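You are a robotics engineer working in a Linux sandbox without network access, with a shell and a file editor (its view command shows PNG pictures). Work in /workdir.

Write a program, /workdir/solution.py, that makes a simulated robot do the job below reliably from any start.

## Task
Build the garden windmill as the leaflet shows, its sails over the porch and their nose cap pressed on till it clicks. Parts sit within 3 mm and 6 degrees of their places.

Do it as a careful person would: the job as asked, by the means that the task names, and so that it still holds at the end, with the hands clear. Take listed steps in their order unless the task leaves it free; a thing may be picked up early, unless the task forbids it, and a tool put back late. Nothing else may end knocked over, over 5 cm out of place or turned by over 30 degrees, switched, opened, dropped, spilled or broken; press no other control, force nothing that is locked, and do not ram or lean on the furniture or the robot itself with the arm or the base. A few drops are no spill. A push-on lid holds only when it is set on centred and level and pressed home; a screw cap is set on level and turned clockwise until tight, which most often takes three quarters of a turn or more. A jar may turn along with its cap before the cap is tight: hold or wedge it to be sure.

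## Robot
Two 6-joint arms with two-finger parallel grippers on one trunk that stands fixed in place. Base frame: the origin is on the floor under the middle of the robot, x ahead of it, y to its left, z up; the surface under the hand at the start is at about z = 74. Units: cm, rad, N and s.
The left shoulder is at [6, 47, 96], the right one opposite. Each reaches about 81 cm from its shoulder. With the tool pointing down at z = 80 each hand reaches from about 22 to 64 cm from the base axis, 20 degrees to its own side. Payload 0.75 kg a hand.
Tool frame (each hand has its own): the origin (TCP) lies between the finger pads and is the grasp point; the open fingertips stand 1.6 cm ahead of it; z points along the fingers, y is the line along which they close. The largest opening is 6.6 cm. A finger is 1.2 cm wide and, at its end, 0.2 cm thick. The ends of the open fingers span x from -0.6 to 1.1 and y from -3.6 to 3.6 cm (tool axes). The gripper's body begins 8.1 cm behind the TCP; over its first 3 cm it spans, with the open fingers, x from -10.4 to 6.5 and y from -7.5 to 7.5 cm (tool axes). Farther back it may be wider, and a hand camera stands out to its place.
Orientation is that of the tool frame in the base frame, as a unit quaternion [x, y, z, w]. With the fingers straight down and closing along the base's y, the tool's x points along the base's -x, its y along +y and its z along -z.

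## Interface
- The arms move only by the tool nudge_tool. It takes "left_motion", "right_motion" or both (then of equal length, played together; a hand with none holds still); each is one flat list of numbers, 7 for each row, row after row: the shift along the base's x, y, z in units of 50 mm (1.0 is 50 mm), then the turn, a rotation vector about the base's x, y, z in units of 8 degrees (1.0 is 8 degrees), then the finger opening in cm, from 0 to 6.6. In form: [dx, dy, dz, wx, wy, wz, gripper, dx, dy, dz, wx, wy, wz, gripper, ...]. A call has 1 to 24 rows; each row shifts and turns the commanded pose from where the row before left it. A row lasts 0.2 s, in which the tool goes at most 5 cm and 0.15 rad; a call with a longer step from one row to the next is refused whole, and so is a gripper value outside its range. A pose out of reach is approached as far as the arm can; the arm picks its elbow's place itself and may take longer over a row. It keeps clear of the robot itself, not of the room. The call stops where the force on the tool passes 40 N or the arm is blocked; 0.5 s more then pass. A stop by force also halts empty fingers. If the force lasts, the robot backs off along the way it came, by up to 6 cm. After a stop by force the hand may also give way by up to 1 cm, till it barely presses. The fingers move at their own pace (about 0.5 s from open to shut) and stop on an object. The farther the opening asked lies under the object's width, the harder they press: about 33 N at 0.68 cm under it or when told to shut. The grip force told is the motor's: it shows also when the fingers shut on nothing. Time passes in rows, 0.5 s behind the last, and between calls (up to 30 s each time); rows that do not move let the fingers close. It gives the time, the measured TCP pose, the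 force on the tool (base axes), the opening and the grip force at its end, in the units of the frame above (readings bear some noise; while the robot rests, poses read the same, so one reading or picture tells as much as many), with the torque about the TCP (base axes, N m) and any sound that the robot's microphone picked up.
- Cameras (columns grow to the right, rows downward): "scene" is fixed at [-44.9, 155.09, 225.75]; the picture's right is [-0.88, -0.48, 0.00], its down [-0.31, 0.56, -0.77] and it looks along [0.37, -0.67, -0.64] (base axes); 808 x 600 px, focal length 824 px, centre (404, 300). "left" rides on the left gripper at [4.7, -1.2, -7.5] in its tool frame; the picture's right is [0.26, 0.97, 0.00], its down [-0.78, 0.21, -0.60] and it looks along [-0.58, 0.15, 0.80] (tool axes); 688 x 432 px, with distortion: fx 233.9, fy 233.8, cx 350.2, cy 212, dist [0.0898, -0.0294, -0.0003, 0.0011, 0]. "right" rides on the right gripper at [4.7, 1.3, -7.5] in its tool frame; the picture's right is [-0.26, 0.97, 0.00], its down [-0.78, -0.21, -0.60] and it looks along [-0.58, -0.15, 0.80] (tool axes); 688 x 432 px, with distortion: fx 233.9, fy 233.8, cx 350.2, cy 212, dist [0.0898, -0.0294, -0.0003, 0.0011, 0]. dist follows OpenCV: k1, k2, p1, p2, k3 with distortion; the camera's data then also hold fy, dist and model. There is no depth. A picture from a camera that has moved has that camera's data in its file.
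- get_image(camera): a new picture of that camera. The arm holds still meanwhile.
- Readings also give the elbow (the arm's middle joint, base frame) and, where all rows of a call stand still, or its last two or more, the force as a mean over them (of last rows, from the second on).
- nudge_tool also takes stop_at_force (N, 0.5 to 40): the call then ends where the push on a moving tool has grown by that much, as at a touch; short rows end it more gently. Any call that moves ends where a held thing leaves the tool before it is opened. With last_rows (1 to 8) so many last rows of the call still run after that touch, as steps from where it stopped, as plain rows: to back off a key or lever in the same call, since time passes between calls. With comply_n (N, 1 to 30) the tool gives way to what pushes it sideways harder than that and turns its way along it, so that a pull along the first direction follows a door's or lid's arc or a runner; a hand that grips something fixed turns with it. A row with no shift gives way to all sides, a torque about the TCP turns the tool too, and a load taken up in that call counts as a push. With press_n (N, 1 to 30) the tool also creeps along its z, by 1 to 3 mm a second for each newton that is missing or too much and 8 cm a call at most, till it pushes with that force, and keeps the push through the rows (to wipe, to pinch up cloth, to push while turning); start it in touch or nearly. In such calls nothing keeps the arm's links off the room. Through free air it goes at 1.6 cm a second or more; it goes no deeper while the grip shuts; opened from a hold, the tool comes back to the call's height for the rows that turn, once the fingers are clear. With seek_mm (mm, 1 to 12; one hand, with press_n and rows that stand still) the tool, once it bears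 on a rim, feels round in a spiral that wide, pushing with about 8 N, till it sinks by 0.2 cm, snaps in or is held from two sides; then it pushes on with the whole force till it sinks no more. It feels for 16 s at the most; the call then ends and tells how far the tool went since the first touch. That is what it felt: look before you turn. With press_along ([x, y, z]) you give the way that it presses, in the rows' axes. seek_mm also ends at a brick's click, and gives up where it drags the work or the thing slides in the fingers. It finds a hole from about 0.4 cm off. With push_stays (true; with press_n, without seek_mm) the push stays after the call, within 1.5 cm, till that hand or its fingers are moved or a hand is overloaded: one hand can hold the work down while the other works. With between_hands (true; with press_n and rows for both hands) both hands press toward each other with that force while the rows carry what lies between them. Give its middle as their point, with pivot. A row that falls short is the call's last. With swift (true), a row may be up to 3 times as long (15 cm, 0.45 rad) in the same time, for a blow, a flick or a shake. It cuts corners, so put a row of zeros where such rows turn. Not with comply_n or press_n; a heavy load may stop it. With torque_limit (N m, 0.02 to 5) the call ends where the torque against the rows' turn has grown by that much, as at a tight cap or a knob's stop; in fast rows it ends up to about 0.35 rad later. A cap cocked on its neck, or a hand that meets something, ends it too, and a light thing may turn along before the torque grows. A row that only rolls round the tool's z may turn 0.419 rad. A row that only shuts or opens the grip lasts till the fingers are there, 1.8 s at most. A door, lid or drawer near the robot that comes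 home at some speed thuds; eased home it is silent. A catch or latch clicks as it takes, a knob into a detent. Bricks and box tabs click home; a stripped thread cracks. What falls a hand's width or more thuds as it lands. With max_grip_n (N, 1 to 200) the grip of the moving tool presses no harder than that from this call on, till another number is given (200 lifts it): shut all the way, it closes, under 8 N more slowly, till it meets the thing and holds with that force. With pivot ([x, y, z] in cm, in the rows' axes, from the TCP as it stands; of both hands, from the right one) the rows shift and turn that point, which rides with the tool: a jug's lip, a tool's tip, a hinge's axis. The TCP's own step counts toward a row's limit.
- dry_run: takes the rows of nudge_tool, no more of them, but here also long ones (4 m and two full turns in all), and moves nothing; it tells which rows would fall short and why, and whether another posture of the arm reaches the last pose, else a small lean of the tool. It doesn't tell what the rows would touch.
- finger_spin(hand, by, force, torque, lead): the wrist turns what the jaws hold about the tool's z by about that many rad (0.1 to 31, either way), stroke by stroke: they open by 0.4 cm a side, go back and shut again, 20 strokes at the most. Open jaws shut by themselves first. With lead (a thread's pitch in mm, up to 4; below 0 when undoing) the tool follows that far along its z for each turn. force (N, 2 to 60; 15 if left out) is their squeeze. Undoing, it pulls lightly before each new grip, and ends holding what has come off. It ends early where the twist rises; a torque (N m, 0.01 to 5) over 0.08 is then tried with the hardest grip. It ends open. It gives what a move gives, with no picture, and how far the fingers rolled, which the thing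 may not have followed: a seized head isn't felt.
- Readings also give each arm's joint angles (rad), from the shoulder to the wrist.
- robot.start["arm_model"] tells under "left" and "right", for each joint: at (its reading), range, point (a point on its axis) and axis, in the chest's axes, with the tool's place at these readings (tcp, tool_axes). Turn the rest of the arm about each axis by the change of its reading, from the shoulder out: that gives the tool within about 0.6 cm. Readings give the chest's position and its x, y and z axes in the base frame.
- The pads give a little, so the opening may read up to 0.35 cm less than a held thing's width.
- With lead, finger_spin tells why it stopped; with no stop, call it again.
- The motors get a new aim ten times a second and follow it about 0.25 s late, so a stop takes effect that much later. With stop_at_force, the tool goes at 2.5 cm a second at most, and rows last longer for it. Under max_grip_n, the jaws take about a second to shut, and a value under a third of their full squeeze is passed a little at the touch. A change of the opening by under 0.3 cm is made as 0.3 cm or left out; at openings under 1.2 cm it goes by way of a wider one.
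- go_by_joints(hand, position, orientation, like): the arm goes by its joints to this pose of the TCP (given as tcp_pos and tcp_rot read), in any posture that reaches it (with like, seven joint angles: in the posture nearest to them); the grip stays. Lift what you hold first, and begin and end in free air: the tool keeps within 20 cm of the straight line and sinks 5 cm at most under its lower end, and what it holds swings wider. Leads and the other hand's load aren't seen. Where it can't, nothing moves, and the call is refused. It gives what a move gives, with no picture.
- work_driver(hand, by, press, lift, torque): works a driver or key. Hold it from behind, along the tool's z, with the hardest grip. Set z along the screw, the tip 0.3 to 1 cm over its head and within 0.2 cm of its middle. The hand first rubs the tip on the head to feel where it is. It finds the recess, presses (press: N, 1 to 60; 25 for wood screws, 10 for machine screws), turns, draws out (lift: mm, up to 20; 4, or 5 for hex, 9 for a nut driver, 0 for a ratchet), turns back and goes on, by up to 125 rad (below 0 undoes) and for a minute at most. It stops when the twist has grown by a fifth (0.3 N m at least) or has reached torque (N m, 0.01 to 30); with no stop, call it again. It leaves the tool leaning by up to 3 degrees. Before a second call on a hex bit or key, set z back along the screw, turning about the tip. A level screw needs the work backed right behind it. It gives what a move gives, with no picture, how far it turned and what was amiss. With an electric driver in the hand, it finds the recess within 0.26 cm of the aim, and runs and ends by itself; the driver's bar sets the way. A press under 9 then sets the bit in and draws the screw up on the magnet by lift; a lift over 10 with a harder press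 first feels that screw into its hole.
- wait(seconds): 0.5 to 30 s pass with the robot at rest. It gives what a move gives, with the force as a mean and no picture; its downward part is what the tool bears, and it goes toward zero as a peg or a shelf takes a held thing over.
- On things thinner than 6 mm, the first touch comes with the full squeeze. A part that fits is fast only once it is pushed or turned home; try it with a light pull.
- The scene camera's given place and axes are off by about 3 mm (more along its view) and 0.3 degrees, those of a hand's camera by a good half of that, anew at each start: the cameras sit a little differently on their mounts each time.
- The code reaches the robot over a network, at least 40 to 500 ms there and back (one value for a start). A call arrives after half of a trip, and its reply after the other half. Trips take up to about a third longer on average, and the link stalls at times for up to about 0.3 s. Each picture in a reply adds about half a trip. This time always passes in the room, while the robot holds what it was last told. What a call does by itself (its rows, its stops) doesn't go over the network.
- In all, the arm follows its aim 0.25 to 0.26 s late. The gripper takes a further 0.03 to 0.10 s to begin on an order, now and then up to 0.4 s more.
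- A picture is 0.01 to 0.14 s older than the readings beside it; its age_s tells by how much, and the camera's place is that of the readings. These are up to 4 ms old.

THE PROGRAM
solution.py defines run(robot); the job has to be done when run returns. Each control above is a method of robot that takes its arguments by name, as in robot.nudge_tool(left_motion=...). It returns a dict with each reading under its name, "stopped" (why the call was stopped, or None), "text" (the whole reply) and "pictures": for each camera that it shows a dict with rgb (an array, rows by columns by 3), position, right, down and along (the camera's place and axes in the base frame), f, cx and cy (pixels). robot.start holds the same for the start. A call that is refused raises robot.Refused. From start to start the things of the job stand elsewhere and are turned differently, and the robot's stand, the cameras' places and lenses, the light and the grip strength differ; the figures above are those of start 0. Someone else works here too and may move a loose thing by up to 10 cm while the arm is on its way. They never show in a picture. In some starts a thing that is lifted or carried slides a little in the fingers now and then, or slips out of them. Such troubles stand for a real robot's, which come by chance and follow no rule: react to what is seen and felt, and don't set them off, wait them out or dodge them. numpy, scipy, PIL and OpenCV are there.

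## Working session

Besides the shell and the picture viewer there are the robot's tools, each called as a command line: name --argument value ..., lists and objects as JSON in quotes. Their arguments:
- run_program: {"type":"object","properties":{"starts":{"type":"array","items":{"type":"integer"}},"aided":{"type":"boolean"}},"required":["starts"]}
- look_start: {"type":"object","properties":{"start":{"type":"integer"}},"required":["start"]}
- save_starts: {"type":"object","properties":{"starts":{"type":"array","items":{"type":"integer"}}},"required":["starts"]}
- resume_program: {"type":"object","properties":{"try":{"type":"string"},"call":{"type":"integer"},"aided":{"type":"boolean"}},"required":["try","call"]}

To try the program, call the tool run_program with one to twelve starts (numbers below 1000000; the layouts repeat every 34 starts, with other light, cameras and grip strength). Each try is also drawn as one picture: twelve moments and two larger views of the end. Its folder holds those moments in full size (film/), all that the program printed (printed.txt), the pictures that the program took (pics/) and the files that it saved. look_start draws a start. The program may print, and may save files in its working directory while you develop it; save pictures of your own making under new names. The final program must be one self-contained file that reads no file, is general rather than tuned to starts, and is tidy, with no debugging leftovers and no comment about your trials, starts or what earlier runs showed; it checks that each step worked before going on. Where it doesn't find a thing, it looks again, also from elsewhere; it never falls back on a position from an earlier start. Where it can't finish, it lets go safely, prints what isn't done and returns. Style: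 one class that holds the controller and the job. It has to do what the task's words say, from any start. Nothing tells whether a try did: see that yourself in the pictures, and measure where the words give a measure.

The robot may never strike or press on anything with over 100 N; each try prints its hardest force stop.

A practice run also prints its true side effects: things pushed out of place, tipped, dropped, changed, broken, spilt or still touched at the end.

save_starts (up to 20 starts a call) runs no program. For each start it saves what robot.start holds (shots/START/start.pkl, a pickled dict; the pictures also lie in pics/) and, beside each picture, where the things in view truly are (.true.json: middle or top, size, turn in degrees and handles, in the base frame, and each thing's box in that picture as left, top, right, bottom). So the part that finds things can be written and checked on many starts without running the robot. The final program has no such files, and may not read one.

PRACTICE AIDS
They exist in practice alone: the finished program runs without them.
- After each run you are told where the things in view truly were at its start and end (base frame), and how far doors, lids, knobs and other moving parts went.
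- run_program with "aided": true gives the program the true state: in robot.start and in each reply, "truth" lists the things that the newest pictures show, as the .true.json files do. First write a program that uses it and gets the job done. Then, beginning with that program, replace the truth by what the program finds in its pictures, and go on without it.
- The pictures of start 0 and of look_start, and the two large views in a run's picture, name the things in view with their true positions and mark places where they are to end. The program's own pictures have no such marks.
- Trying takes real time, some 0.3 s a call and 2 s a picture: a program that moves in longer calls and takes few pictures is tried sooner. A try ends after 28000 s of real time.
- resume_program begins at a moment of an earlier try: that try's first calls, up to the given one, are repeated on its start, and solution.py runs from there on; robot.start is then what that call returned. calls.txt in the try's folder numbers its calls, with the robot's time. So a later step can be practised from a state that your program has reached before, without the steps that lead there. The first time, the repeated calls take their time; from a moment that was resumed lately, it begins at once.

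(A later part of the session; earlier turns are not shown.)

run_program --starts '[193,194,195,196,197,198,199,200,201,202,203,204]'

```text
start 193: the program ran to its end; ended at 1507 s after 1120 calls; force stops 0; side effects: none; picture: runs/054_start193/film.png
truly, at the start (base frame, cm): windmill foot middle [41.7, -1.7, 77.6], turned 160.0 degrees; porch middle [21.8, -25.7, 75.9], turned 11.0 degrees; stage deck middle [47.5, 23.6, 75.6], turned -90.0 degrees; white railing middle [24.4, 21.8, 76.6], turned -79.0 degrees; white railing middle [25.7, 14.9, 76.6], turned -79.0 degrees; white railing middle [27.8, 22.4, 76.6], turned -79.0 degrees; white railing middle [29.1, 15.5, 76.6], turned -79.0 degrees; white railing middle [31.1, 23.0, 76.6], turned -79.0 degrees; white railing middle [32.4, 16.1, 76.6], turned -79.0 degrees; white railing middle [34.5, 23.7, 76.6], turned -79.0 degrees; white railing middle [35.8, 16.8, 76.6], turned -79.0 degrees; large thatched storey middle [49.6, 46.0, 76.9], turned 27.0 degrees; medium thatched storey middle [32.8, 48.8, 76.8], turned 14.0 degrees; small thatched storey middle [27.7, 34.3, 76.7], turned 7.0 degrees; green cap floor middle [29.8, -17.1, 75.3], turned -82.0 degrees; windshaft middle [30.5, -39.9, 80.0], turned -77.0 degrees
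truly, at the end (base frame, cm): windmill foot middle [33.3, -0.8, 77.6], turned 19.0 degrees; stage deck middle [33.3, -0.8, 81.4], turned -71.0 degrees; white railing middle [29.9, -7.7, 82.2], turned 154.0 degrees; white railing middle [26.0, -3.2, 82.2], turned -71.0 degrees; white railing middle [26.5, 2.7, 82.2], turned 64.0 degrees; white railing middle [30.9, 6.5, 82.2], turned -162.0 degrees; white railing middle [36.7, 6.1, 82.2], turned 154.0 degrees; white railing middle [40.6, 1.7, 82.2], turned -72.0 degrees; white railing middle [40.2, -4.2, 82.2], turned 64.0 degrees; large thatched storey middle [33.4, -0.8, 84.5], turned -161.0 degrees; medium thatched storey middle [33.4, -0.8, 88.8], turned -162.0 degrees; small thatched storey middle [33.4, -0.8, 92.9], turned -162.0 degrees; green cap floor middle [33.4, -0.8, 95.5], turned 18.0 degrees; cap roof middle [33.4, -0.8, 98.0], turned 17.0 degrees; cream sail pair middle [35.1, -5.8, 96.8], turned 17.0 degrees; red sail pair middle [35.4, -6.9, 96.8], turned -79.0 degrees
The windmill is built and its nose cap has clicked.

start 194: the program ran to its end; ended at 1658 s after 1168 calls; force stops 0; side effects: none; picture: runs/054_start194/film.png
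truly, at the start (base frame, cm): windmill foot middle [61.5, -12.1, 77.6], turned 106.0 degrees; porch middle [38.8, -15.5, 75.9], turned -87.0 degrees; stage deck middle [57.4, 6.7, 75.6], turned 13.0 degrees; white railing middle [28.1, 1.0, 76.6], turned -84.0 degrees; white railing middle [28.8, -5.9, 76.6], turned -84.0 degrees; white railing middle [31.4, 1.4, 76.6], turned -84.0 degrees; white railing middle [32.2, -5.5, 76.6], turned -84.0 degrees; white railing middle [34.8, 1.8, 76.6], turned -84.0 degrees; white railing middle [35.6, -5.2, 76.6], turned -84.0 degrees; white railing middle [38.2, 2.2, 76.6], turned -84.0 degrees; white railing middle [39.0, -4.8, 76.6], turned -84.0 degrees; large thatched storey middle [60.0, 28.4, 76.9], turned -71.0 degrees; medium thatched storey middle [38.3, 24.9, 76.8], turned -148.0 degrees; small thatched storey middle [36.3, 13.4, 76.7], turned 94.0 degrees; green cap floor middle [48.6, -16.9, 75.3], turned 26.0 degrees; windshaft middle [45.5, -59.5, 80.0], turned -97.0 degrees
truly, at the end (base frame, cm): windmill foot middle [35.7, -19.3, 77.6], turned 2.0 degrees; porch middle [35.9, -25.0, 77.3], turned 2.0 degrees; stage deck middle [35.7, -19.3, 81.4], turned 2.0 degrees; white railing middle [36.0, -27.0, 82.2], turned 3.0 degrees; white railing middle [41.3, -24.5, 82.2], turned -133.0 degrees; white railing middle [43.4, -19.1, 82.2], turned -88.0 degrees; white railing middle [40.9, -13.7, 82.2], turned -43.0 degrees; white railing middle [35.4, -11.7, 82.2], turned -178.0 degrees; white railing middle [30.1, -14.1, 82.2], turned 47.0 degrees; white railing middle [28.0, -19.7, 82.2], turned 93.0 degrees; white railing middle [30.5, -25.0, 82.2], turned -42.0 degrees; large thatched storey middle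 [35.7, -19.3, 84.5], turned -178.0 degrees; medium thatched storey middle [35.8, -19.3, 88.8], turned 92.0 degrees; small thatched storey middle [35.8, -19.3, 92.9], turned 91.0 degrees; green cap floor middle [35.7, -19.3, 95.5], turned 1.0 degrees; cap roof middle [35.7, -19.3, 98.0], turned 1.0 degrees
The windmill is built and its nose cap has clicked.

start 195: the program ran to its end; ended at 1735 s after 1249 calls; force stops 0; side effects: none; picture: runs/054_start195/film.png
truly, at the start (base frame, cm): windmill foot middle [43.3, -5.7, 77.6], turned -90.0 degrees; stage deck middle [53.7, 22.4, 75.6], turned -72.0 degrees; white railing middle [29.9, 16.4, 76.6], turned -87.0 degrees; white railing middle [30.2, 9.4, 76.6], turned -87.0 degrees; white railing middle [33.3, 16.6, 76.6], turned -87.0 degrees; white railing middle [33.6, 9.6, 76.6], turned -87.0 degrees; white railing middle [36.7, 16.7, 76.6], turned -87.0 degrees; white railing middle [37.0, 9.7, 76.6], turned -87.0 degrees; white railing middle [40.1, 16.9, 76.6], turned -87.0 degrees; white railing middle [40.4, 9.9, 76.6], turned -87.0 degrees; large thatched storey middle [56.6, 42.6, 76.9], turned 102.0 degrees; medium thatched storey middle [44.6, 40.5, 76.8], turned 3.0 degrees; small thatched storey middle [30.1, 28.9, 76.7], turned -141.0 degrees; green cap floor middle [59.6, -44.2, 75.3], turned 22.0 degrees; windshaft middle [50.3, -42.8, 80.0], turned -80.0 degrees; cap roof middle [43.4, -26.8, 76.0], turned -68.0 degrees
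truly, at the end (base frame, cm): windmill foot middle [38.4, -6.4, 77.6], turned -23.0 degrees; stage deck middle [38.4, -6.3, 81.4], turned -113.0 degrees; white railing middle [31.2, -9.2, 82.2], turned 112.0 degrees; white railing middle [31.3, -3.3, 82.2], turned 67.0 degrees; white railing middle [35.5, 0.8, 82.2], turned -158.0 degrees; white railing middle [41.3, 0.8, 82.2], turned 157.0 degrees; white railing middle [45.5, -3.5, 82.2], turned 112.0 degrees; white railing middle [45.5, -9.3, 82.2], turned -113.0 degrees; white railing middle [41.3, -13.5, 82.2], turned -158.0 degrees; white railing middle [35.4, -13.4, 82.2], turned 157.0 degrees; large thatched storey middle [38.3, -6.3, 84.5], turned 157.0 degrees; medium thatched storey middle [38.3, -6.4, 88.8], turned -112.0 degrees; small thatched storey middle [38.3, -6.4, 92.9], turned -22.0 degrees; green cap floor middle [38.3, -6.3, 95.5], turned -23.0 degrees; cap roof middle [38.4, -6.3, 98.0], turned -23.0 degrees; cream sail pair middle [36.3, -11.2, 96.8], turned 157.0 degrees
The windmill is built and its nose cap has clicked.

start 196: the program ran to its end; ended at 1326 s after 1132 calls; force stops 0; side effects: none; picture: runs/054_start196/film.png
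truly, at the start (base frame, cm): windmill foot middle [55.1, 1.9, 77.6], turned -81.0 degrees; porch middle [38.5, -1.2, 75.9], turned -132.0 degrees; stage deck middle [57.5, 24.0, 75.6], turned 8.0 degrees; white railing middle [29.5, 17.9, 76.6], turned -65.0 degrees; white railing middle [32.4, 11.5, 76.6], turned -65.0 degrees; white railing middle [32.6, 19.3, 76.6], turned -65.0 degrees; white railing middle [35.5, 13.0, 76.6], turned -65.0 degrees; white railing middle [35.6, 20.7, 76.6], turned -65.0 degrees; white railing middle [38.6, 14.4, 76.6], turned -65.0 degrees; white railing middle [38.7, 22.2, 76.6], turned -65.0 degrees; white railing middle [41.7, 15.8, 76.6], turned -65.0 degrees; large thatched storey middle [55.7, 50.4, 76.9], turned -42.0 degrees; medium thatched storey middle [39.8, 35.7, 76.8], turned -71.0 degrees; small thatched storey middle [35.4, 51.0, 76.7], turned -146.0 degrees; green cap floor middle [40.1, -17.8, 75.3], turned 92.0 degrees; windshaft middle [42.5, -29.1, 80.0], turned -63.0 degrees
truly, at the end (base frame, cm): windmill foot middle [39.5, -0.7, 77.6], turned 21.0 degrees; stage deck middle [39.5, -0.7, 81.4], turned -68.0 degrees; white railing middle [36.5, -7.8, 82.2], turned 157.0 degrees; white railing middle [32.3, -3.6, 82.2], turned -68.0 degrees; white railing middle [32.4, 2.3, 82.2], turned 67.0 degrees; white railing middle [36.5, 6.5, 82.2], turned -158.0 degrees; white railing middle [42.5, 6.4, 82.2], turned -23.0 degrees; white railing middle [46.6, 2.2, 82.2], turned 112.0 degrees; white railing middle [46.5, -3.7, 82.2], turned 67.0 degrees; white railing middle [42.3, -7.9, 82.2], turned -158.0 degrees; large thatched storey middle [39.5, -0.7, 84.5], turned -68.0 degrees; medium thatched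 storey middle [39.5, -0.7, 88.8], turned 111.0 degrees; small thatched storey middle [39.6, -0.7, 92.9], turned 21.0 degrees; green cap floor middle [39.6, -0.6, 95.5], turned 20.0 degrees; cap roof middle [39.6, -0.7, 98.0], turned 20.0 degrees; cream sail pair middle [41.5, -5.5, 96.8], turned -160.0 degrees
The windmill is built and its nose cap has clicked.

start 197: the program ran to its end; ended at 2486 s after 1606 calls; force stops 0; side effects: none; picture: runs/054_start197/film.png
truly, at the start (base frame, cm): windmill foot middle [55.1, -3.9, 77.6], turned 118.0 degrees; porch middle [41.7, -5.3, 75.9], turned 34.0 degrees; stage deck middle [57.3, 19.8, 75.6], turned -93.0 degrees; white railing middle [29.4, 19.0, 76.6], turned -77.0 degrees; white railing middle [31.0, 12.2, 76.6], turned -77.0 degrees; white railing middle [32.7, 19.8, 76.6], turned -77.0 degrees; white railing middle [34.3, 13.0, 76.6], turned -77.0 degrees; white railing middle [36.0, 20.6, 76.6], turned -77.0 degrees; white railing middle [37.6, 13.8, 76.6], turned -77.0 degrees; white railing middle [39.3, 21.4, 76.6], turned -77.0 degrees; white railing middle [40.9, 14.6, 76.6], turned -77.0 degrees; large thatched storey middle [68.5, 38.6, 76.9], turned 133.0 degrees; medium thatched storey middle [49.9, 41.9, 76.8], turned -29.0 degrees; small thatched storey middle [33.0, 34.6, 76.7], turned 26.0 degrees; green cap floor middle [35.5, -19.5, 75.3], turned -24.0 degrees; windshaft middle [40.7, -42.5, 80.0], turned -88.0 degrees
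truly, at the end (base frame, cm): windmill foot middle [36.5, -0.7, 77.6], turned 0.0 degrees; stage deck middle [36.5, -0.7, 81.4], turned -179.0 degrees; white railing middle [31.1, -6.2, 82.2], turned 136.0 degrees; white railing middle [42.0, 4.9, 82.2], turned 136.0 degrees; white railing middle [44.2, -0.7, 82.2], turned 91.0 degrees; white railing middle [42.0, -6.1, 82.2], turned -134.0 degrees; large thatched storey middle [36.5, -0.7, 84.5], turned -179.0 degrees; medium thatched storey middle [36.5, -0.7, 88.8], turned 1.0 degrees; small thatched storey middle [36.6, -0.7, 92.9], turned -179.0 degrees; green cap floor middle [36.6, -0.7, 95.5], turned 0.0 degrees; cap roof middle [36.5, -0.6, 98.0], turned 1.0 degrees; cream sail pair middle [36.6, -6.0, 96.8], turned 0.0 degrees; red sail pair middle [36.6, -7.2, 96.8], turned 76.0 degrees; socket block middle [38.3, -42.6, 75.6], turned -88.0 degrees
Not done: railing 4, finial.

start 198: the program ran to its end; ended at 1874 s after 1525 calls; force stops 0; side effects: none; picture: runs/054_start198/film.png
truly, at the start (base frame, cm): windmill foot middle [36.1, -10.9, 77.6], turned 1.0 degrees; porch middle [41.2, 0.7, 75.9], turned -57.0 degrees; stage deck middle [52.7, 9.7, 75.6], turned -88.0 degrees; white railing middle [26.5, 17.4, 76.6], turned -88.0 degrees; white railing middle [26.7, 10.4, 76.6], turned -88.0 degrees; white railing middle [29.9, 17.5, 76.6], turned -88.0 degrees; white railing middle [30.1, 10.5, 76.6], turned -88.0 degrees; white railing middle [33.3, 17.6, 76.6], turned -88.0 degrees; white railing middle [33.5, 10.6, 76.6], turned -88.0 degrees; white railing middle [36.7, 17.7, 76.6], turned -88.0 degrees; white railing middle [36.9, 10.7, 76.6], turned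 -88.0 degrees; large thatched storey middle [58.7, 26.8, 76.9], turned -157.0 degrees; medium thatched storey middle [42.6, 31.0, 76.8], turned -57.0 degrees; small thatched storey middle [29.7, 28.4, 76.7], turned -113.0 degrees; green cap floor middle [33.5, -24.2, 75.3], turned -88.0 degrees; windshaft middle [34.6, -45.7, 80.0], turned -107.0 degrees
truly, at the end (base frame, cm): windmill foot middle [33.4, -7.6, 77.6], turned 38.0 degrees; stage deck middle [33.4, -7.6, 81.4], turned -142.0 degrees; white railing middle [32.4, -15.3, 82.2], turned 174.0 degrees; white railing middle [27.3, -12.4, 82.2], turned 129.0 degrees; white railing middle [25.7, -6.8, 82.2], turned 83.0 degrees; white railing middle [28.6, -1.6, 82.2], turned 38.0 degrees; white railing middle [34.3, 0.0, 82.2], turned 173.0 degrees; white railing middle [39.4, -2.9, 82.2], turned -52.0 degrees; white railing middle [41.0, -8.6, 82.2], turned 83.0 degrees; white railing middle [38.2, -13.6, 82.2], turned 38.0 degrees; large thatched storey middle [33.3, -7.6, 84.5], turned -141.0 degrees; medium thatched storey middle [33.3, -7.6, 88.8], turned 39.0 degrees; small thatched storey middle [33.4, -7.5, 92.9], turned 129.0 degrees; green cap floor middle [33.4, -7.5, 95.5], turned 39.0 degrees; cap roof middle [33.4, -7.5, 98.0], turned 39.0 degrees; cream sail pair middle [36.7, -11.6, 96.8], turned 40.0 degrees
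The windmill is built and its nose cap has clicked.

start 199: the program ran to its end; ended at 1532 s after 1040 calls; force stops 0; side effects: none; picture: runs/054_start199/film.png
truly, at the start (base frame, cm): windmill foot middle [54.4, -13.9, 77.6], turned -162.0 degrees; porch middle [31.1, -9.4, 75.9], turned 159.0 degrees; stage deck middle [60.1, 8.2, 75.6], turned -166.0 degrees; white railing middle [36.6, 11.6, 76.6], turned -101.0 degrees; white railing middle [35.2, 4.8, 76.6], turned -101.0 degrees; white railing middle [39.9, 11.0, 76.6], turned -101.0 degrees; white railing middle [38.6, 4.1, 76.6], turned -101.0 degrees; white railing middle [43.3, 10.3, 76.6], turned -101.0 degrees; white railing middle [41.9, 3.5, 76.6], turned -101.0 degrees; white railing middle [46.6, 9.7, 76.6], turned -101.0 degrees; white railing middle [45.2, 2.8, 76.6], turned -101.0 degrees; large thatched storey middle [68.3, 26.8, 76.9], turned 78.0 degrees; medium thatched storey middle [55.8, 25.7, 76.8], turned -158.0 degrees; small thatched storey middle [33.4, 25.7, 76.7], turned -104.0 degrees; green cap floor middle [38.2, -18.0, 75.3], turned -86.0 degrees; windshaft middle [37.9, -55.6, 80.0], turned -121.0 degrees
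truly, at the end (base frame, cm): windmill foot middle [36.5, -16.2, 77.6], turned -138.0 degrees; porch middle [32.7, -11.9, 77.3], turned -138.0 degrees; stage deck middle [36.5, -16.2, 81.4], turned -138.0 degrees; white railing middle [36.9, -8.5, 82.2], turned 177.0 degrees; white railing middle [42.2, -11.1, 82.2], turned -48.0 degrees; white railing middle [44.2, -16.5, 82.2], turned -93.0 degrees; white railing middle [41.6, -22.0, 82.2], turned 42.0 degrees; white railing middle [36.1, -23.9, 82.2], turned 178.0 degrees; white railing middle [30.8, -21.4, 82.2], turned 132.0 degrees; white railing middle [28.8, -15.8, 82.2], turned -93.0 degrees; white railing middle [31.3, -10.5, 82.2], turned 43.0 degrees; large thatched storey middle [36.5, -16.2, 84.5], turned 42.0 degrees; medium thatched storey middle [36.5, -16.2, 88.8], turned -138.0 degrees; small thatched storey middle [36.5, -16.2, 92.9], turned -49.0 degrees; green cap floor middle [36.5, -16.3, 95.5], turned -139.0 degrees; cap roof middle [36.5, -16.3, 98.0], turned -139.0 degrees
The windmill is built and its nose cap has clicked.

start 200: the program ran to its end; ended at 1985 s after 1185 calls; force stops 0; side effects: none; picture: runs/054_start200/film.png
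truly, at the start (base frame, cm): windmill foot middle [46.6, -9.2, 77.6], turned -103.0 degrees; porch middle [47.7, -24.6, 75.9], turned -41.0 degrees; stage deck middle [58.7, 11.6, 75.6], turned -109.0 degrees; white railing middle [35.0, 16.5, 76.6], turned -100.0 degrees; white railing middle [33.8, 9.6, 76.6], turned -100.0 degrees; white railing middle [38.4, 15.9, 76.6], turned -100.0 degrees; white railing middle [37.1, 9.0, 76.6], turned -100.0 degrees; white railing middle [41.7, 15.3, 76.6], turned -100.0 degrees; white railing middle [40.5, 8.4, 76.6], turned -100.0 degrees; white railing middle [45.1, 14.7, 76.6], turned -100.0 degrees; white railing middle [43.8, 7.8, 76.6], turned -100.0 degrees; large thatched storey middle [71.6, 31.3, 76.9], turned 83.0 degrees; medium thatched storey middle [45.8, 35.2, 76.8], turned 75.0 degrees; small thatched storey middle [39.3, 26.0, 76.7], turned -87.0 degrees; green cap floor middle [26.0, -12.4, 75.3], turned -102.0 degrees; windshaft middle [38.9, -55.4, 80.0], turned -105.0 degrees
truly, at the end (base frame, cm): windmill foot middle [33.3, -6.9, 77.6], turned -1.0 degrees; stage deck middle [33.3, -6.8, 81.4], turned 179.0 degrees; white railing middle [27.8, -12.2, 82.2], turned 134.0 degrees; white railing middle [25.6, -6.8, 82.2], turned 89.0 degrees; white railing middle [28.0, -1.3, 82.2], turned 44.0 degrees; white railing middle [33.5, 0.8, 82.2], turned -1.0 degrees; white railing middle [38.8, -1.5, 82.2], turned -46.0 degrees; white railing middle [41.0, -7.0, 82.2], turned -91.0 degrees; white railing middle [38.7, -12.4, 82.2], turned -136.0 degrees; large thatched storey middle [33.4, -6.8, 84.5], turned -1.0 degrees; medium thatched storey middle [33.4, -6.8, 88.8], turned -91.0 degrees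; small thatched storey middle [33.4, -6.9, 92.9], turned 89.0 degrees; green cap floor middle [33.4, -6.8, 95.5], turned -1.0 degrees; cap roof middle [33.4, -6.9, 98.0], turned -1.0 degrees; cream sail pair middle [33.4, -12.1, 96.8], turned 179.0 degrees; red sail pair middle [33.4, -13.3, 96.8], turned -98.0 degrees
The windmill is built and its nose cap has clicked.

start 201: the program ran to its end; ended at 1712 s after 1298 calls; force stops 0; side effects: none; picture: runs/054_start201/film.png
truly, at the start (base frame, cm): windmill foot middle [52.1, -9.1, 77.6], turned -179.0 degrees; porch middle [38.9, -1.3, 75.9], turned -177.0 degrees; stage deck middle [58.2, 16.0, 75.6], turned 109.0 degrees; white railing middle [32.3, 20.0, 76.6], turned -80.0 degrees; white railing middle [33.6, 13.1, 76.6], turned -80.0 degrees; white railing middle [35.7, 20.6, 76.6], turned -80.0 degrees; white railing middle [36.9, 13.7, 76.6], turned -80.0 degrees; white railing middle [39.0, 21.2, 76.6], turned -80.0 degrees; white railing middle [40.2, 14.4, 76.6], turned -80.0 degrees; white railing middle [42.3, 21.8, 76.6], turned -80.0 degrees; white railing middle [43.6, 15.0, 76.6], turned -80.0 degrees; large thatched storey middle [61.3, 36.6, 76.9], turned -25.0 degrees; medium thatched storey middle [44.6, 39.9, 76.8], turned -39.0 degrees; small thatched storey middle [31.7, 36.6, 76.7], turned 41.0 degrees; green cap floor middle [31.0, -20.3, 75.3], turned -111.0 degrees; windshaft middle [34.3, -40.9, 80.0], turned -74.0 degrees
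truly, at the end (base frame, cm): windmill foot middle [36.4, -1.1, 77.6], turned 0.0 degrees; stage deck middle [36.4, -1.0, 81.4], turned 91.0 degrees; white railing middle [31.0, -6.6, 82.2], turned 136.0 degrees; white railing middle [28.7, -1.2, 82.2], turned -89.0 degrees; white railing middle [30.9, 4.3, 82.2], turned 46.0 degrees; white railing middle [36.3, 6.7, 82.2], turned -179.0 degrees; white railing middle [41.7, 4.5, 82.2], turned 136.0 degrees; white railing middle [44.0, -0.9, 82.2], turned 91.0 degrees; white railing middle [41.9, -6.4, 82.2], turned -134.0 degrees; white railing middle [36.5, -8.7, 82.2], turned 1.0 degrees; large thatched storey middle [36.3, -1.1, 84.5], turned -89.0 degrees; medium thatched storey middle [36.3, -1.1, 88.8], turned 91.0 degrees; small thatched storey middle [36.3, -1.1, 92.9], turned -179.0 degrees; green cap floor middle [36.4, -1.1, 95.5], turned 0.0 degrees; cap roof middle [36.4, -1.1, 98.0], turned 0.0 degrees; cream sail pair middle [36.3, -6.4, 96.8], turned -180.0 degrees
The windmill is built and its nose cap has clicked.

start 202: the program ran to its end; ended at 1621 s after 1435 calls; force stops 0; side effects: none; picture: runs/054_start202/film.png
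truly, at the start (base frame, cm): windmill foot middle [50.9, 4.9, 77.6], turned 106.0 degrees; porch middle [36.0, -1.6, 75.9], turned -109.0 degrees; stage deck middle [50.1, 23.4, 75.6], turned -82.0 degrees; white railing middle [23.8, 24.8, 76.6], turned -82.0 degrees; white railing middle [24.8, 17.8, 76.6], turned -82.0 degrees; white railing middle [27.2, 25.3, 76.6], turned -82.0 degrees; white railing middle [28.2, 18.3, 76.6], turned -82.0 degrees; white railing middle [30.5, 25.7, 76.6], turned -82.0 degrees; white railing middle [31.5, 18.8, 76.6], turned -82.0 degrees; white railing middle [33.9, 26.2, 76.6], turned -82.0 degrees; white railing middle [34.9, 19.3, 76.6], turned -82.0 degrees; large thatched storey middle [48.4, 44.7, 76.9], turned 17.0 degrees; medium thatched storey middle [32.1, 49.2, 76.8], turned 2.0 degrees; small thatched storey middle [27.8, 34.3, 76.7], turned -90.0 degrees; green cap floor middle [35.7, -11.4, 75.3], turned -164.0 degrees; windshaft middle [43.2, -41.1, 80.0], turned -106.0 degrees
truly, at the end (base frame, cm): windmill foot middle [33.4, 2.1, 77.6], turned 21.0 degrees; stage deck middle [33.4, 2.1, 81.4], turned -70.0 degrees; white railing middle [30.2, -4.9, 82.2], turned 155.0 degrees; white railing middle [26.2, -0.5, 82.2], turned -70.0 degrees; white railing middle [26.5, 5.4, 82.2], turned -115.0 degrees; white railing middle [30.8, 9.4, 82.2], turned 20.0 degrees; white railing middle [36.6, 9.1, 82.2], turned -25.0 degrees; white railing middle [40.7, 4.7, 82.2], turned -70.0 degrees; white railing middle [36.0, -5.1, 82.2], turned 20.0 degrees; large thatched storey middle [33.5, 2.1, 84.5], turned -160.0 degrees; medium thatched storey middle [33.5, 2.2, 88.8], turned -160.0 degrees; small thatched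 storey middle [33.5, 2.1, 92.9], turned 110.0 degrees; green cap floor middle [33.5, 2.2, 95.5], turned 20.0 degrees; cap roof middle [33.5, 2.1, 98.0], turned 20.0 degrees; cream sail pair middle [35.3, -2.7, 96.8], turned -160.0 degrees; red sail pair middle [35.8, -3.9, 96.8], turned 108.0 degrees
The windmill is built and its nose cap has clicked.

start 203: the program ran to its end; ended at 1762 s after 1224 calls; force stops 0; side effects: none; picture: runs/054_start203/film.png
truly, at the start (base frame, cm): windmill foot middle [48.9, -1.4, 77.6], turned -71.0 degrees; porch middle [31.1, -1.9, 75.9], turned 40.0 degrees; stage deck middle [55.5, 20.1, 75.6], turned -171.0 degrees; white railing middle [23.5, 19.0, 76.6], turned -89.0 degrees; white railing middle [23.7, 12.0, 76.6], turned -89.0 degrees; white railing middle [26.9, 19.0, 76.6], turned -89.0 degrees; white railing middle [27.1, 12.0, 76.6], turned -89.0 degrees; white railing middle [30.3, 19.1, 76.6], turned -89.0 degrees; white railing middle [30.5, 12.1, 76.6], turned -89.0 degrees; white railing middle [33.7, 19.2, 76.6], turned -89.0 degrees; white railing middle [33.9, 12.2, 76.6], turned -89.0 degrees; large thatched storey middle [48.4, 40.4, 76.9], turned 39.0 degrees; medium thatched storey middle [36.2, 35.9, 76.8], turned -71.0 degrees; small thatched storey middle [25.0, 38.8, 76.7], turned 95.0 degrees; green cap floor middle [34.9, -20.0, 75.3], turned -169.0 degrees; windshaft middle [42.6, -43.7, 80.0], turned -48.0 degrees
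truly, at the end (base frame, cm): windmill foot middle [44.5, 2.6, 77.6], turned -1.0 degrees; porch middle [44.4, -3.1, 77.3], turned -1.0 degrees; stage deck middle [44.5, 2.6, 81.4], turned -179.0 degrees; white railing middle [44.6, -5.1, 82.2], turned -179.0 degrees; white railing middle [49.9, -2.8, 82.2], turned -134.0 degrees; white railing middle [52.1, 2.7, 82.2], turned 90.0 degrees; white railing middle [49.8, 8.2, 82.2], turned -44.0 degrees; white railing middle [44.3, 10.3, 82.2], turned -179.0 degrees; white railing middle [38.9, 8.0, 82.2], turned 46.0 degrees; white railing middle [36.8, 2.6, 82.2], turned 91.0 degrees; large thatched storey middle [44.5, 2.6, 84.5], turned 91.0 degrees; medium thatched storey middle [44.5, 2.6, 88.8], turned 91.0 degrees; small thatched storey middle [44.5, 2.6, 92.9], turned -179.0 degrees; green cap floor middle [44.5, 2.7, 95.5], turned -1.0 degrees; cap roof middle [44.5, 2.6, 98.0], turned -2.0 degrees; cream sail pair middle [44.4, -2.6, 96.8], turned 179.0 degrees
The windmill is built and its nose cap has clicked.

start 204: the program ran to its end; ended at 371 s after 264 calls; force stops 0; side effects: none; picture: runs/054_start204/film.png
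truly, at the start (base frame, cm): windmill foot middle [47.8, -4.8, 77.6], turned -94.0 degrees; porch middle [58.6, 7.4, 75.9], turned -173.0 degrees; stage deck middle [51.1, 18.5, 75.6], turned -86.0 degrees; white railing middle [28.9, 18.7, 76.6], turned -89.0 degrees; white railing middle [29.1, 11.7, 76.6], turned -89.0 degrees; white railing middle [32.3, 18.8, 76.6], turned -89.0 degrees; white railing middle [32.5, 11.8, 76.6], turned -89.0 degrees; white railing middle [35.7, 18.9, 76.6], turned -89.0 degrees; white railing middle [35.9, 11.9, 76.6], turned -89.0 degrees; white railing middle [39.1, 19.0, 76.6], turned -89.0 degrees; white railing middle [39.3, 12.0, 76.6], turned -89.0 degrees; large thatched storey middle [59.3, 39.0, 76.9], turned -27.0 degrees; medium thatched storey middle [46.0, 34.9, 76.8], turned 79.0 degrees; small thatched storey middle [30.8, 38.8, 76.7], turned -144.0 degrees; green cap floor middle [30.9, -6.6, 75.3], turned 108.0 degrees; windshaft middle [37.3, -43.5, 80.0], turned -79.0 degrees
truly, at the end (base frame, cm): windmill foot middle [36.1, -4.0, 77.6], turned 0.0 degrees; porch middle [36.0, -9.7, 77.3], turned 0.0 degrees; stage deck middle [51.1, 18.5, 75.6], turned -86.0 degrees; white railing middle [28.9, 18.7, 76.6], turned -89.0 degrees; white railing middle [29.1, 11.7, 76.6], turned -89.0 degrees; white railing middle [32.3, 18.8, 76.6], turned -89.0 degrees; white railing middle [32.5, 11.8, 76.6], turned -89.0 degrees; white railing middle [35.7, 18.9, 76.6], turned -89.0 degrees; white railing middle [35.9, 11.9, 76.6], turned -89.0 degrees; white railing middle [39.1, 19.0, 76.6], turned -89.0 degrees; white railing middle [39.3, 12.0, 76.6], turned -89.0 degrees; large thatched storey middle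 [59.3, 39.0, 76.9], turned -27.0 degrees; medium thatched storey middle [46.0, 34.9, 76.8], turned 79.0 degrees; small thatched storey middle [30.8, 38.8, 76.7], turned -144.0 degrees; green cap floor middle [50.9, -51.4, 75.3], turned 7.0 degrees; windshaft middle [37.3, -43.5, 80.0], turned -79.0 degrees
Not done: porch, deck, railing 1, railing 2, railing 3, railing 4, railing 5, railing 6, railing 7, railing 8, large, medium, small, floor, shaft, roof, cream, red, nose, finial.
```

```bash
cd /workdir && grep -l BENT runs/054_*/log.txt
```

```text
runs/054_start195/log.txt
runs/054_start198/log.txt
runs/054_start202/log.txt
runs/054_start204/log.txt
```

```bash
cd /workdir && cat dev/tr.sh dev/at.sh dev/mk.sh; cat dev/bend.py; wc -l src/*; wc -l runs/054_start204/log.txt; cat runs/054_start204/printed.txt | head -30
```

```text
#!/bin/sh
# tr.sh RUN [starts]: troubles
r=$1; shift; for d in /workdir/runs/${r}_start${1:-*}; do echo "## ${d##*_start}"; grep -E "TROUBLE|FAIL|Error" $d/log.txt | sed -E "s/TROUBLE Trouble with the //; s/\['.*'([a-z_<>]+)', '([a-z_]+)', '([a-z_]+)'\]/\1>\2>\3/" | awk '{k=$0; sub(/^[0-9]+ /,"",k); if(k==p){printf " %s",$1}else{printf "%s%s",(NR>1?"\n":""),substr($0,1,170)}; p=k} END{if(NR)print ""}'; done
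#!/bin/sh
# at.sh RUN_START from to [grep -v pattern]
awk -v a=$2 -v b=$3 '$1+0>=a && $1+0<=b' /workdir/runs/$(echo $1 | sed 's/_/_start/')/log.txt | grep -v "stops so far" | grep -Ev "${4:-^\$}" | sed -E 's/  +/ /g; s/\[ /[/g; s/ \]/]/g' | cut -c1-${W:-150}
#!/bin/sh
# mk.sh [extra files]: solution.py = src + extras
cd /workdir && cat src/*.py "$@" > solution.py && python -c "import ast;ast.parse(open('/workdir/solution.py').read())"

_place0 = Windmill.place_foot
def place0(w):
    _place0(w)
    if int(abs(R.start['left_tcp_pos'][0]) * 100 + abs(R.start['right_tcp_pos'][1]) * 100) % 4 == 0:
        a = w.arms['right']; a.mount = a.mount @ move(x=-0.5); a.base = a.base @ move(y=0.5); log('TROUBLE Trouble with the test: BENT.')
Windmill.place_foot = place0
   117 src/a_geom.py
   228 src/b_models.py
   154 src/c_arm.py
   440 src/d_vision.py
   495 src/e_belief.py
   115 src/f_motion.py
   287 src/g_plan.py
   580 src/h_job.py
  2416 total
197 runs/054_start204/log.txt
Not done: porch, deck, railing 1, railing 2, railing 3, railing 4, railing 5, railing 6, railing 7, railing 8, large, medium, small, floor, shaft, roof, cream, red, nose, finial.
```

```bash
cd /workdir && dev/tr.sh 054
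```

```text
## 193
192 foot: the foot is not where it was. place_foot>slide_foot>reach_for
## 194
76 foot: the roof is not where it was. carry>take>reach_for
## 195
125 test: BENT.
346 porch: the porch does not go in. carry>deliver>insert
## 196
## 197
666 small: the small is not where it was. carry>take>reach_for
1202 finial: the finial is nowhere to be seen. []
1204 finial: the right hand has met something. drive>drive>check_move
1241 finial: the finial is nowhere to be seen. [] 1279 1321 1357 1398 1441 1479 1519 1559 1604
## 198
86 test: BENT.
206 deck: the foot is not where it was. carry>deliver>watch 249 291
327 deck: the move was cut short (stopped in row 18 (left hand): the held thing left the tool; the commanded pose is now the measured one). drive>drive>check_move
1190 roof: the roof is not where it was. carry>take>reach_for
## 199
## 200
746 floor: the floor is not where it was. carry>take>reach_for
## 201
## 202
201 test: BENT.
448 porch: the porch does not go in. carry>deliver>insert
1000 small: the move was cut short (stopped in row 6 (left hand): the held thing left the tool; the commanded pose is now the measured one). drive>drive>check_move
## 203
162 deck: the move was cut short (stopped in row 7 (left hand): the held thing left the tool; the commanded pose is now the measured one). drive>drive>check_move
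## 204
157 test: BENT.
259 porch: the porch does not sit right. carry>deliver>confirm
263 porch: no hand can take the porch to its place. ['advance'] 263 263 263 263 263 263 263 263 263 263
```

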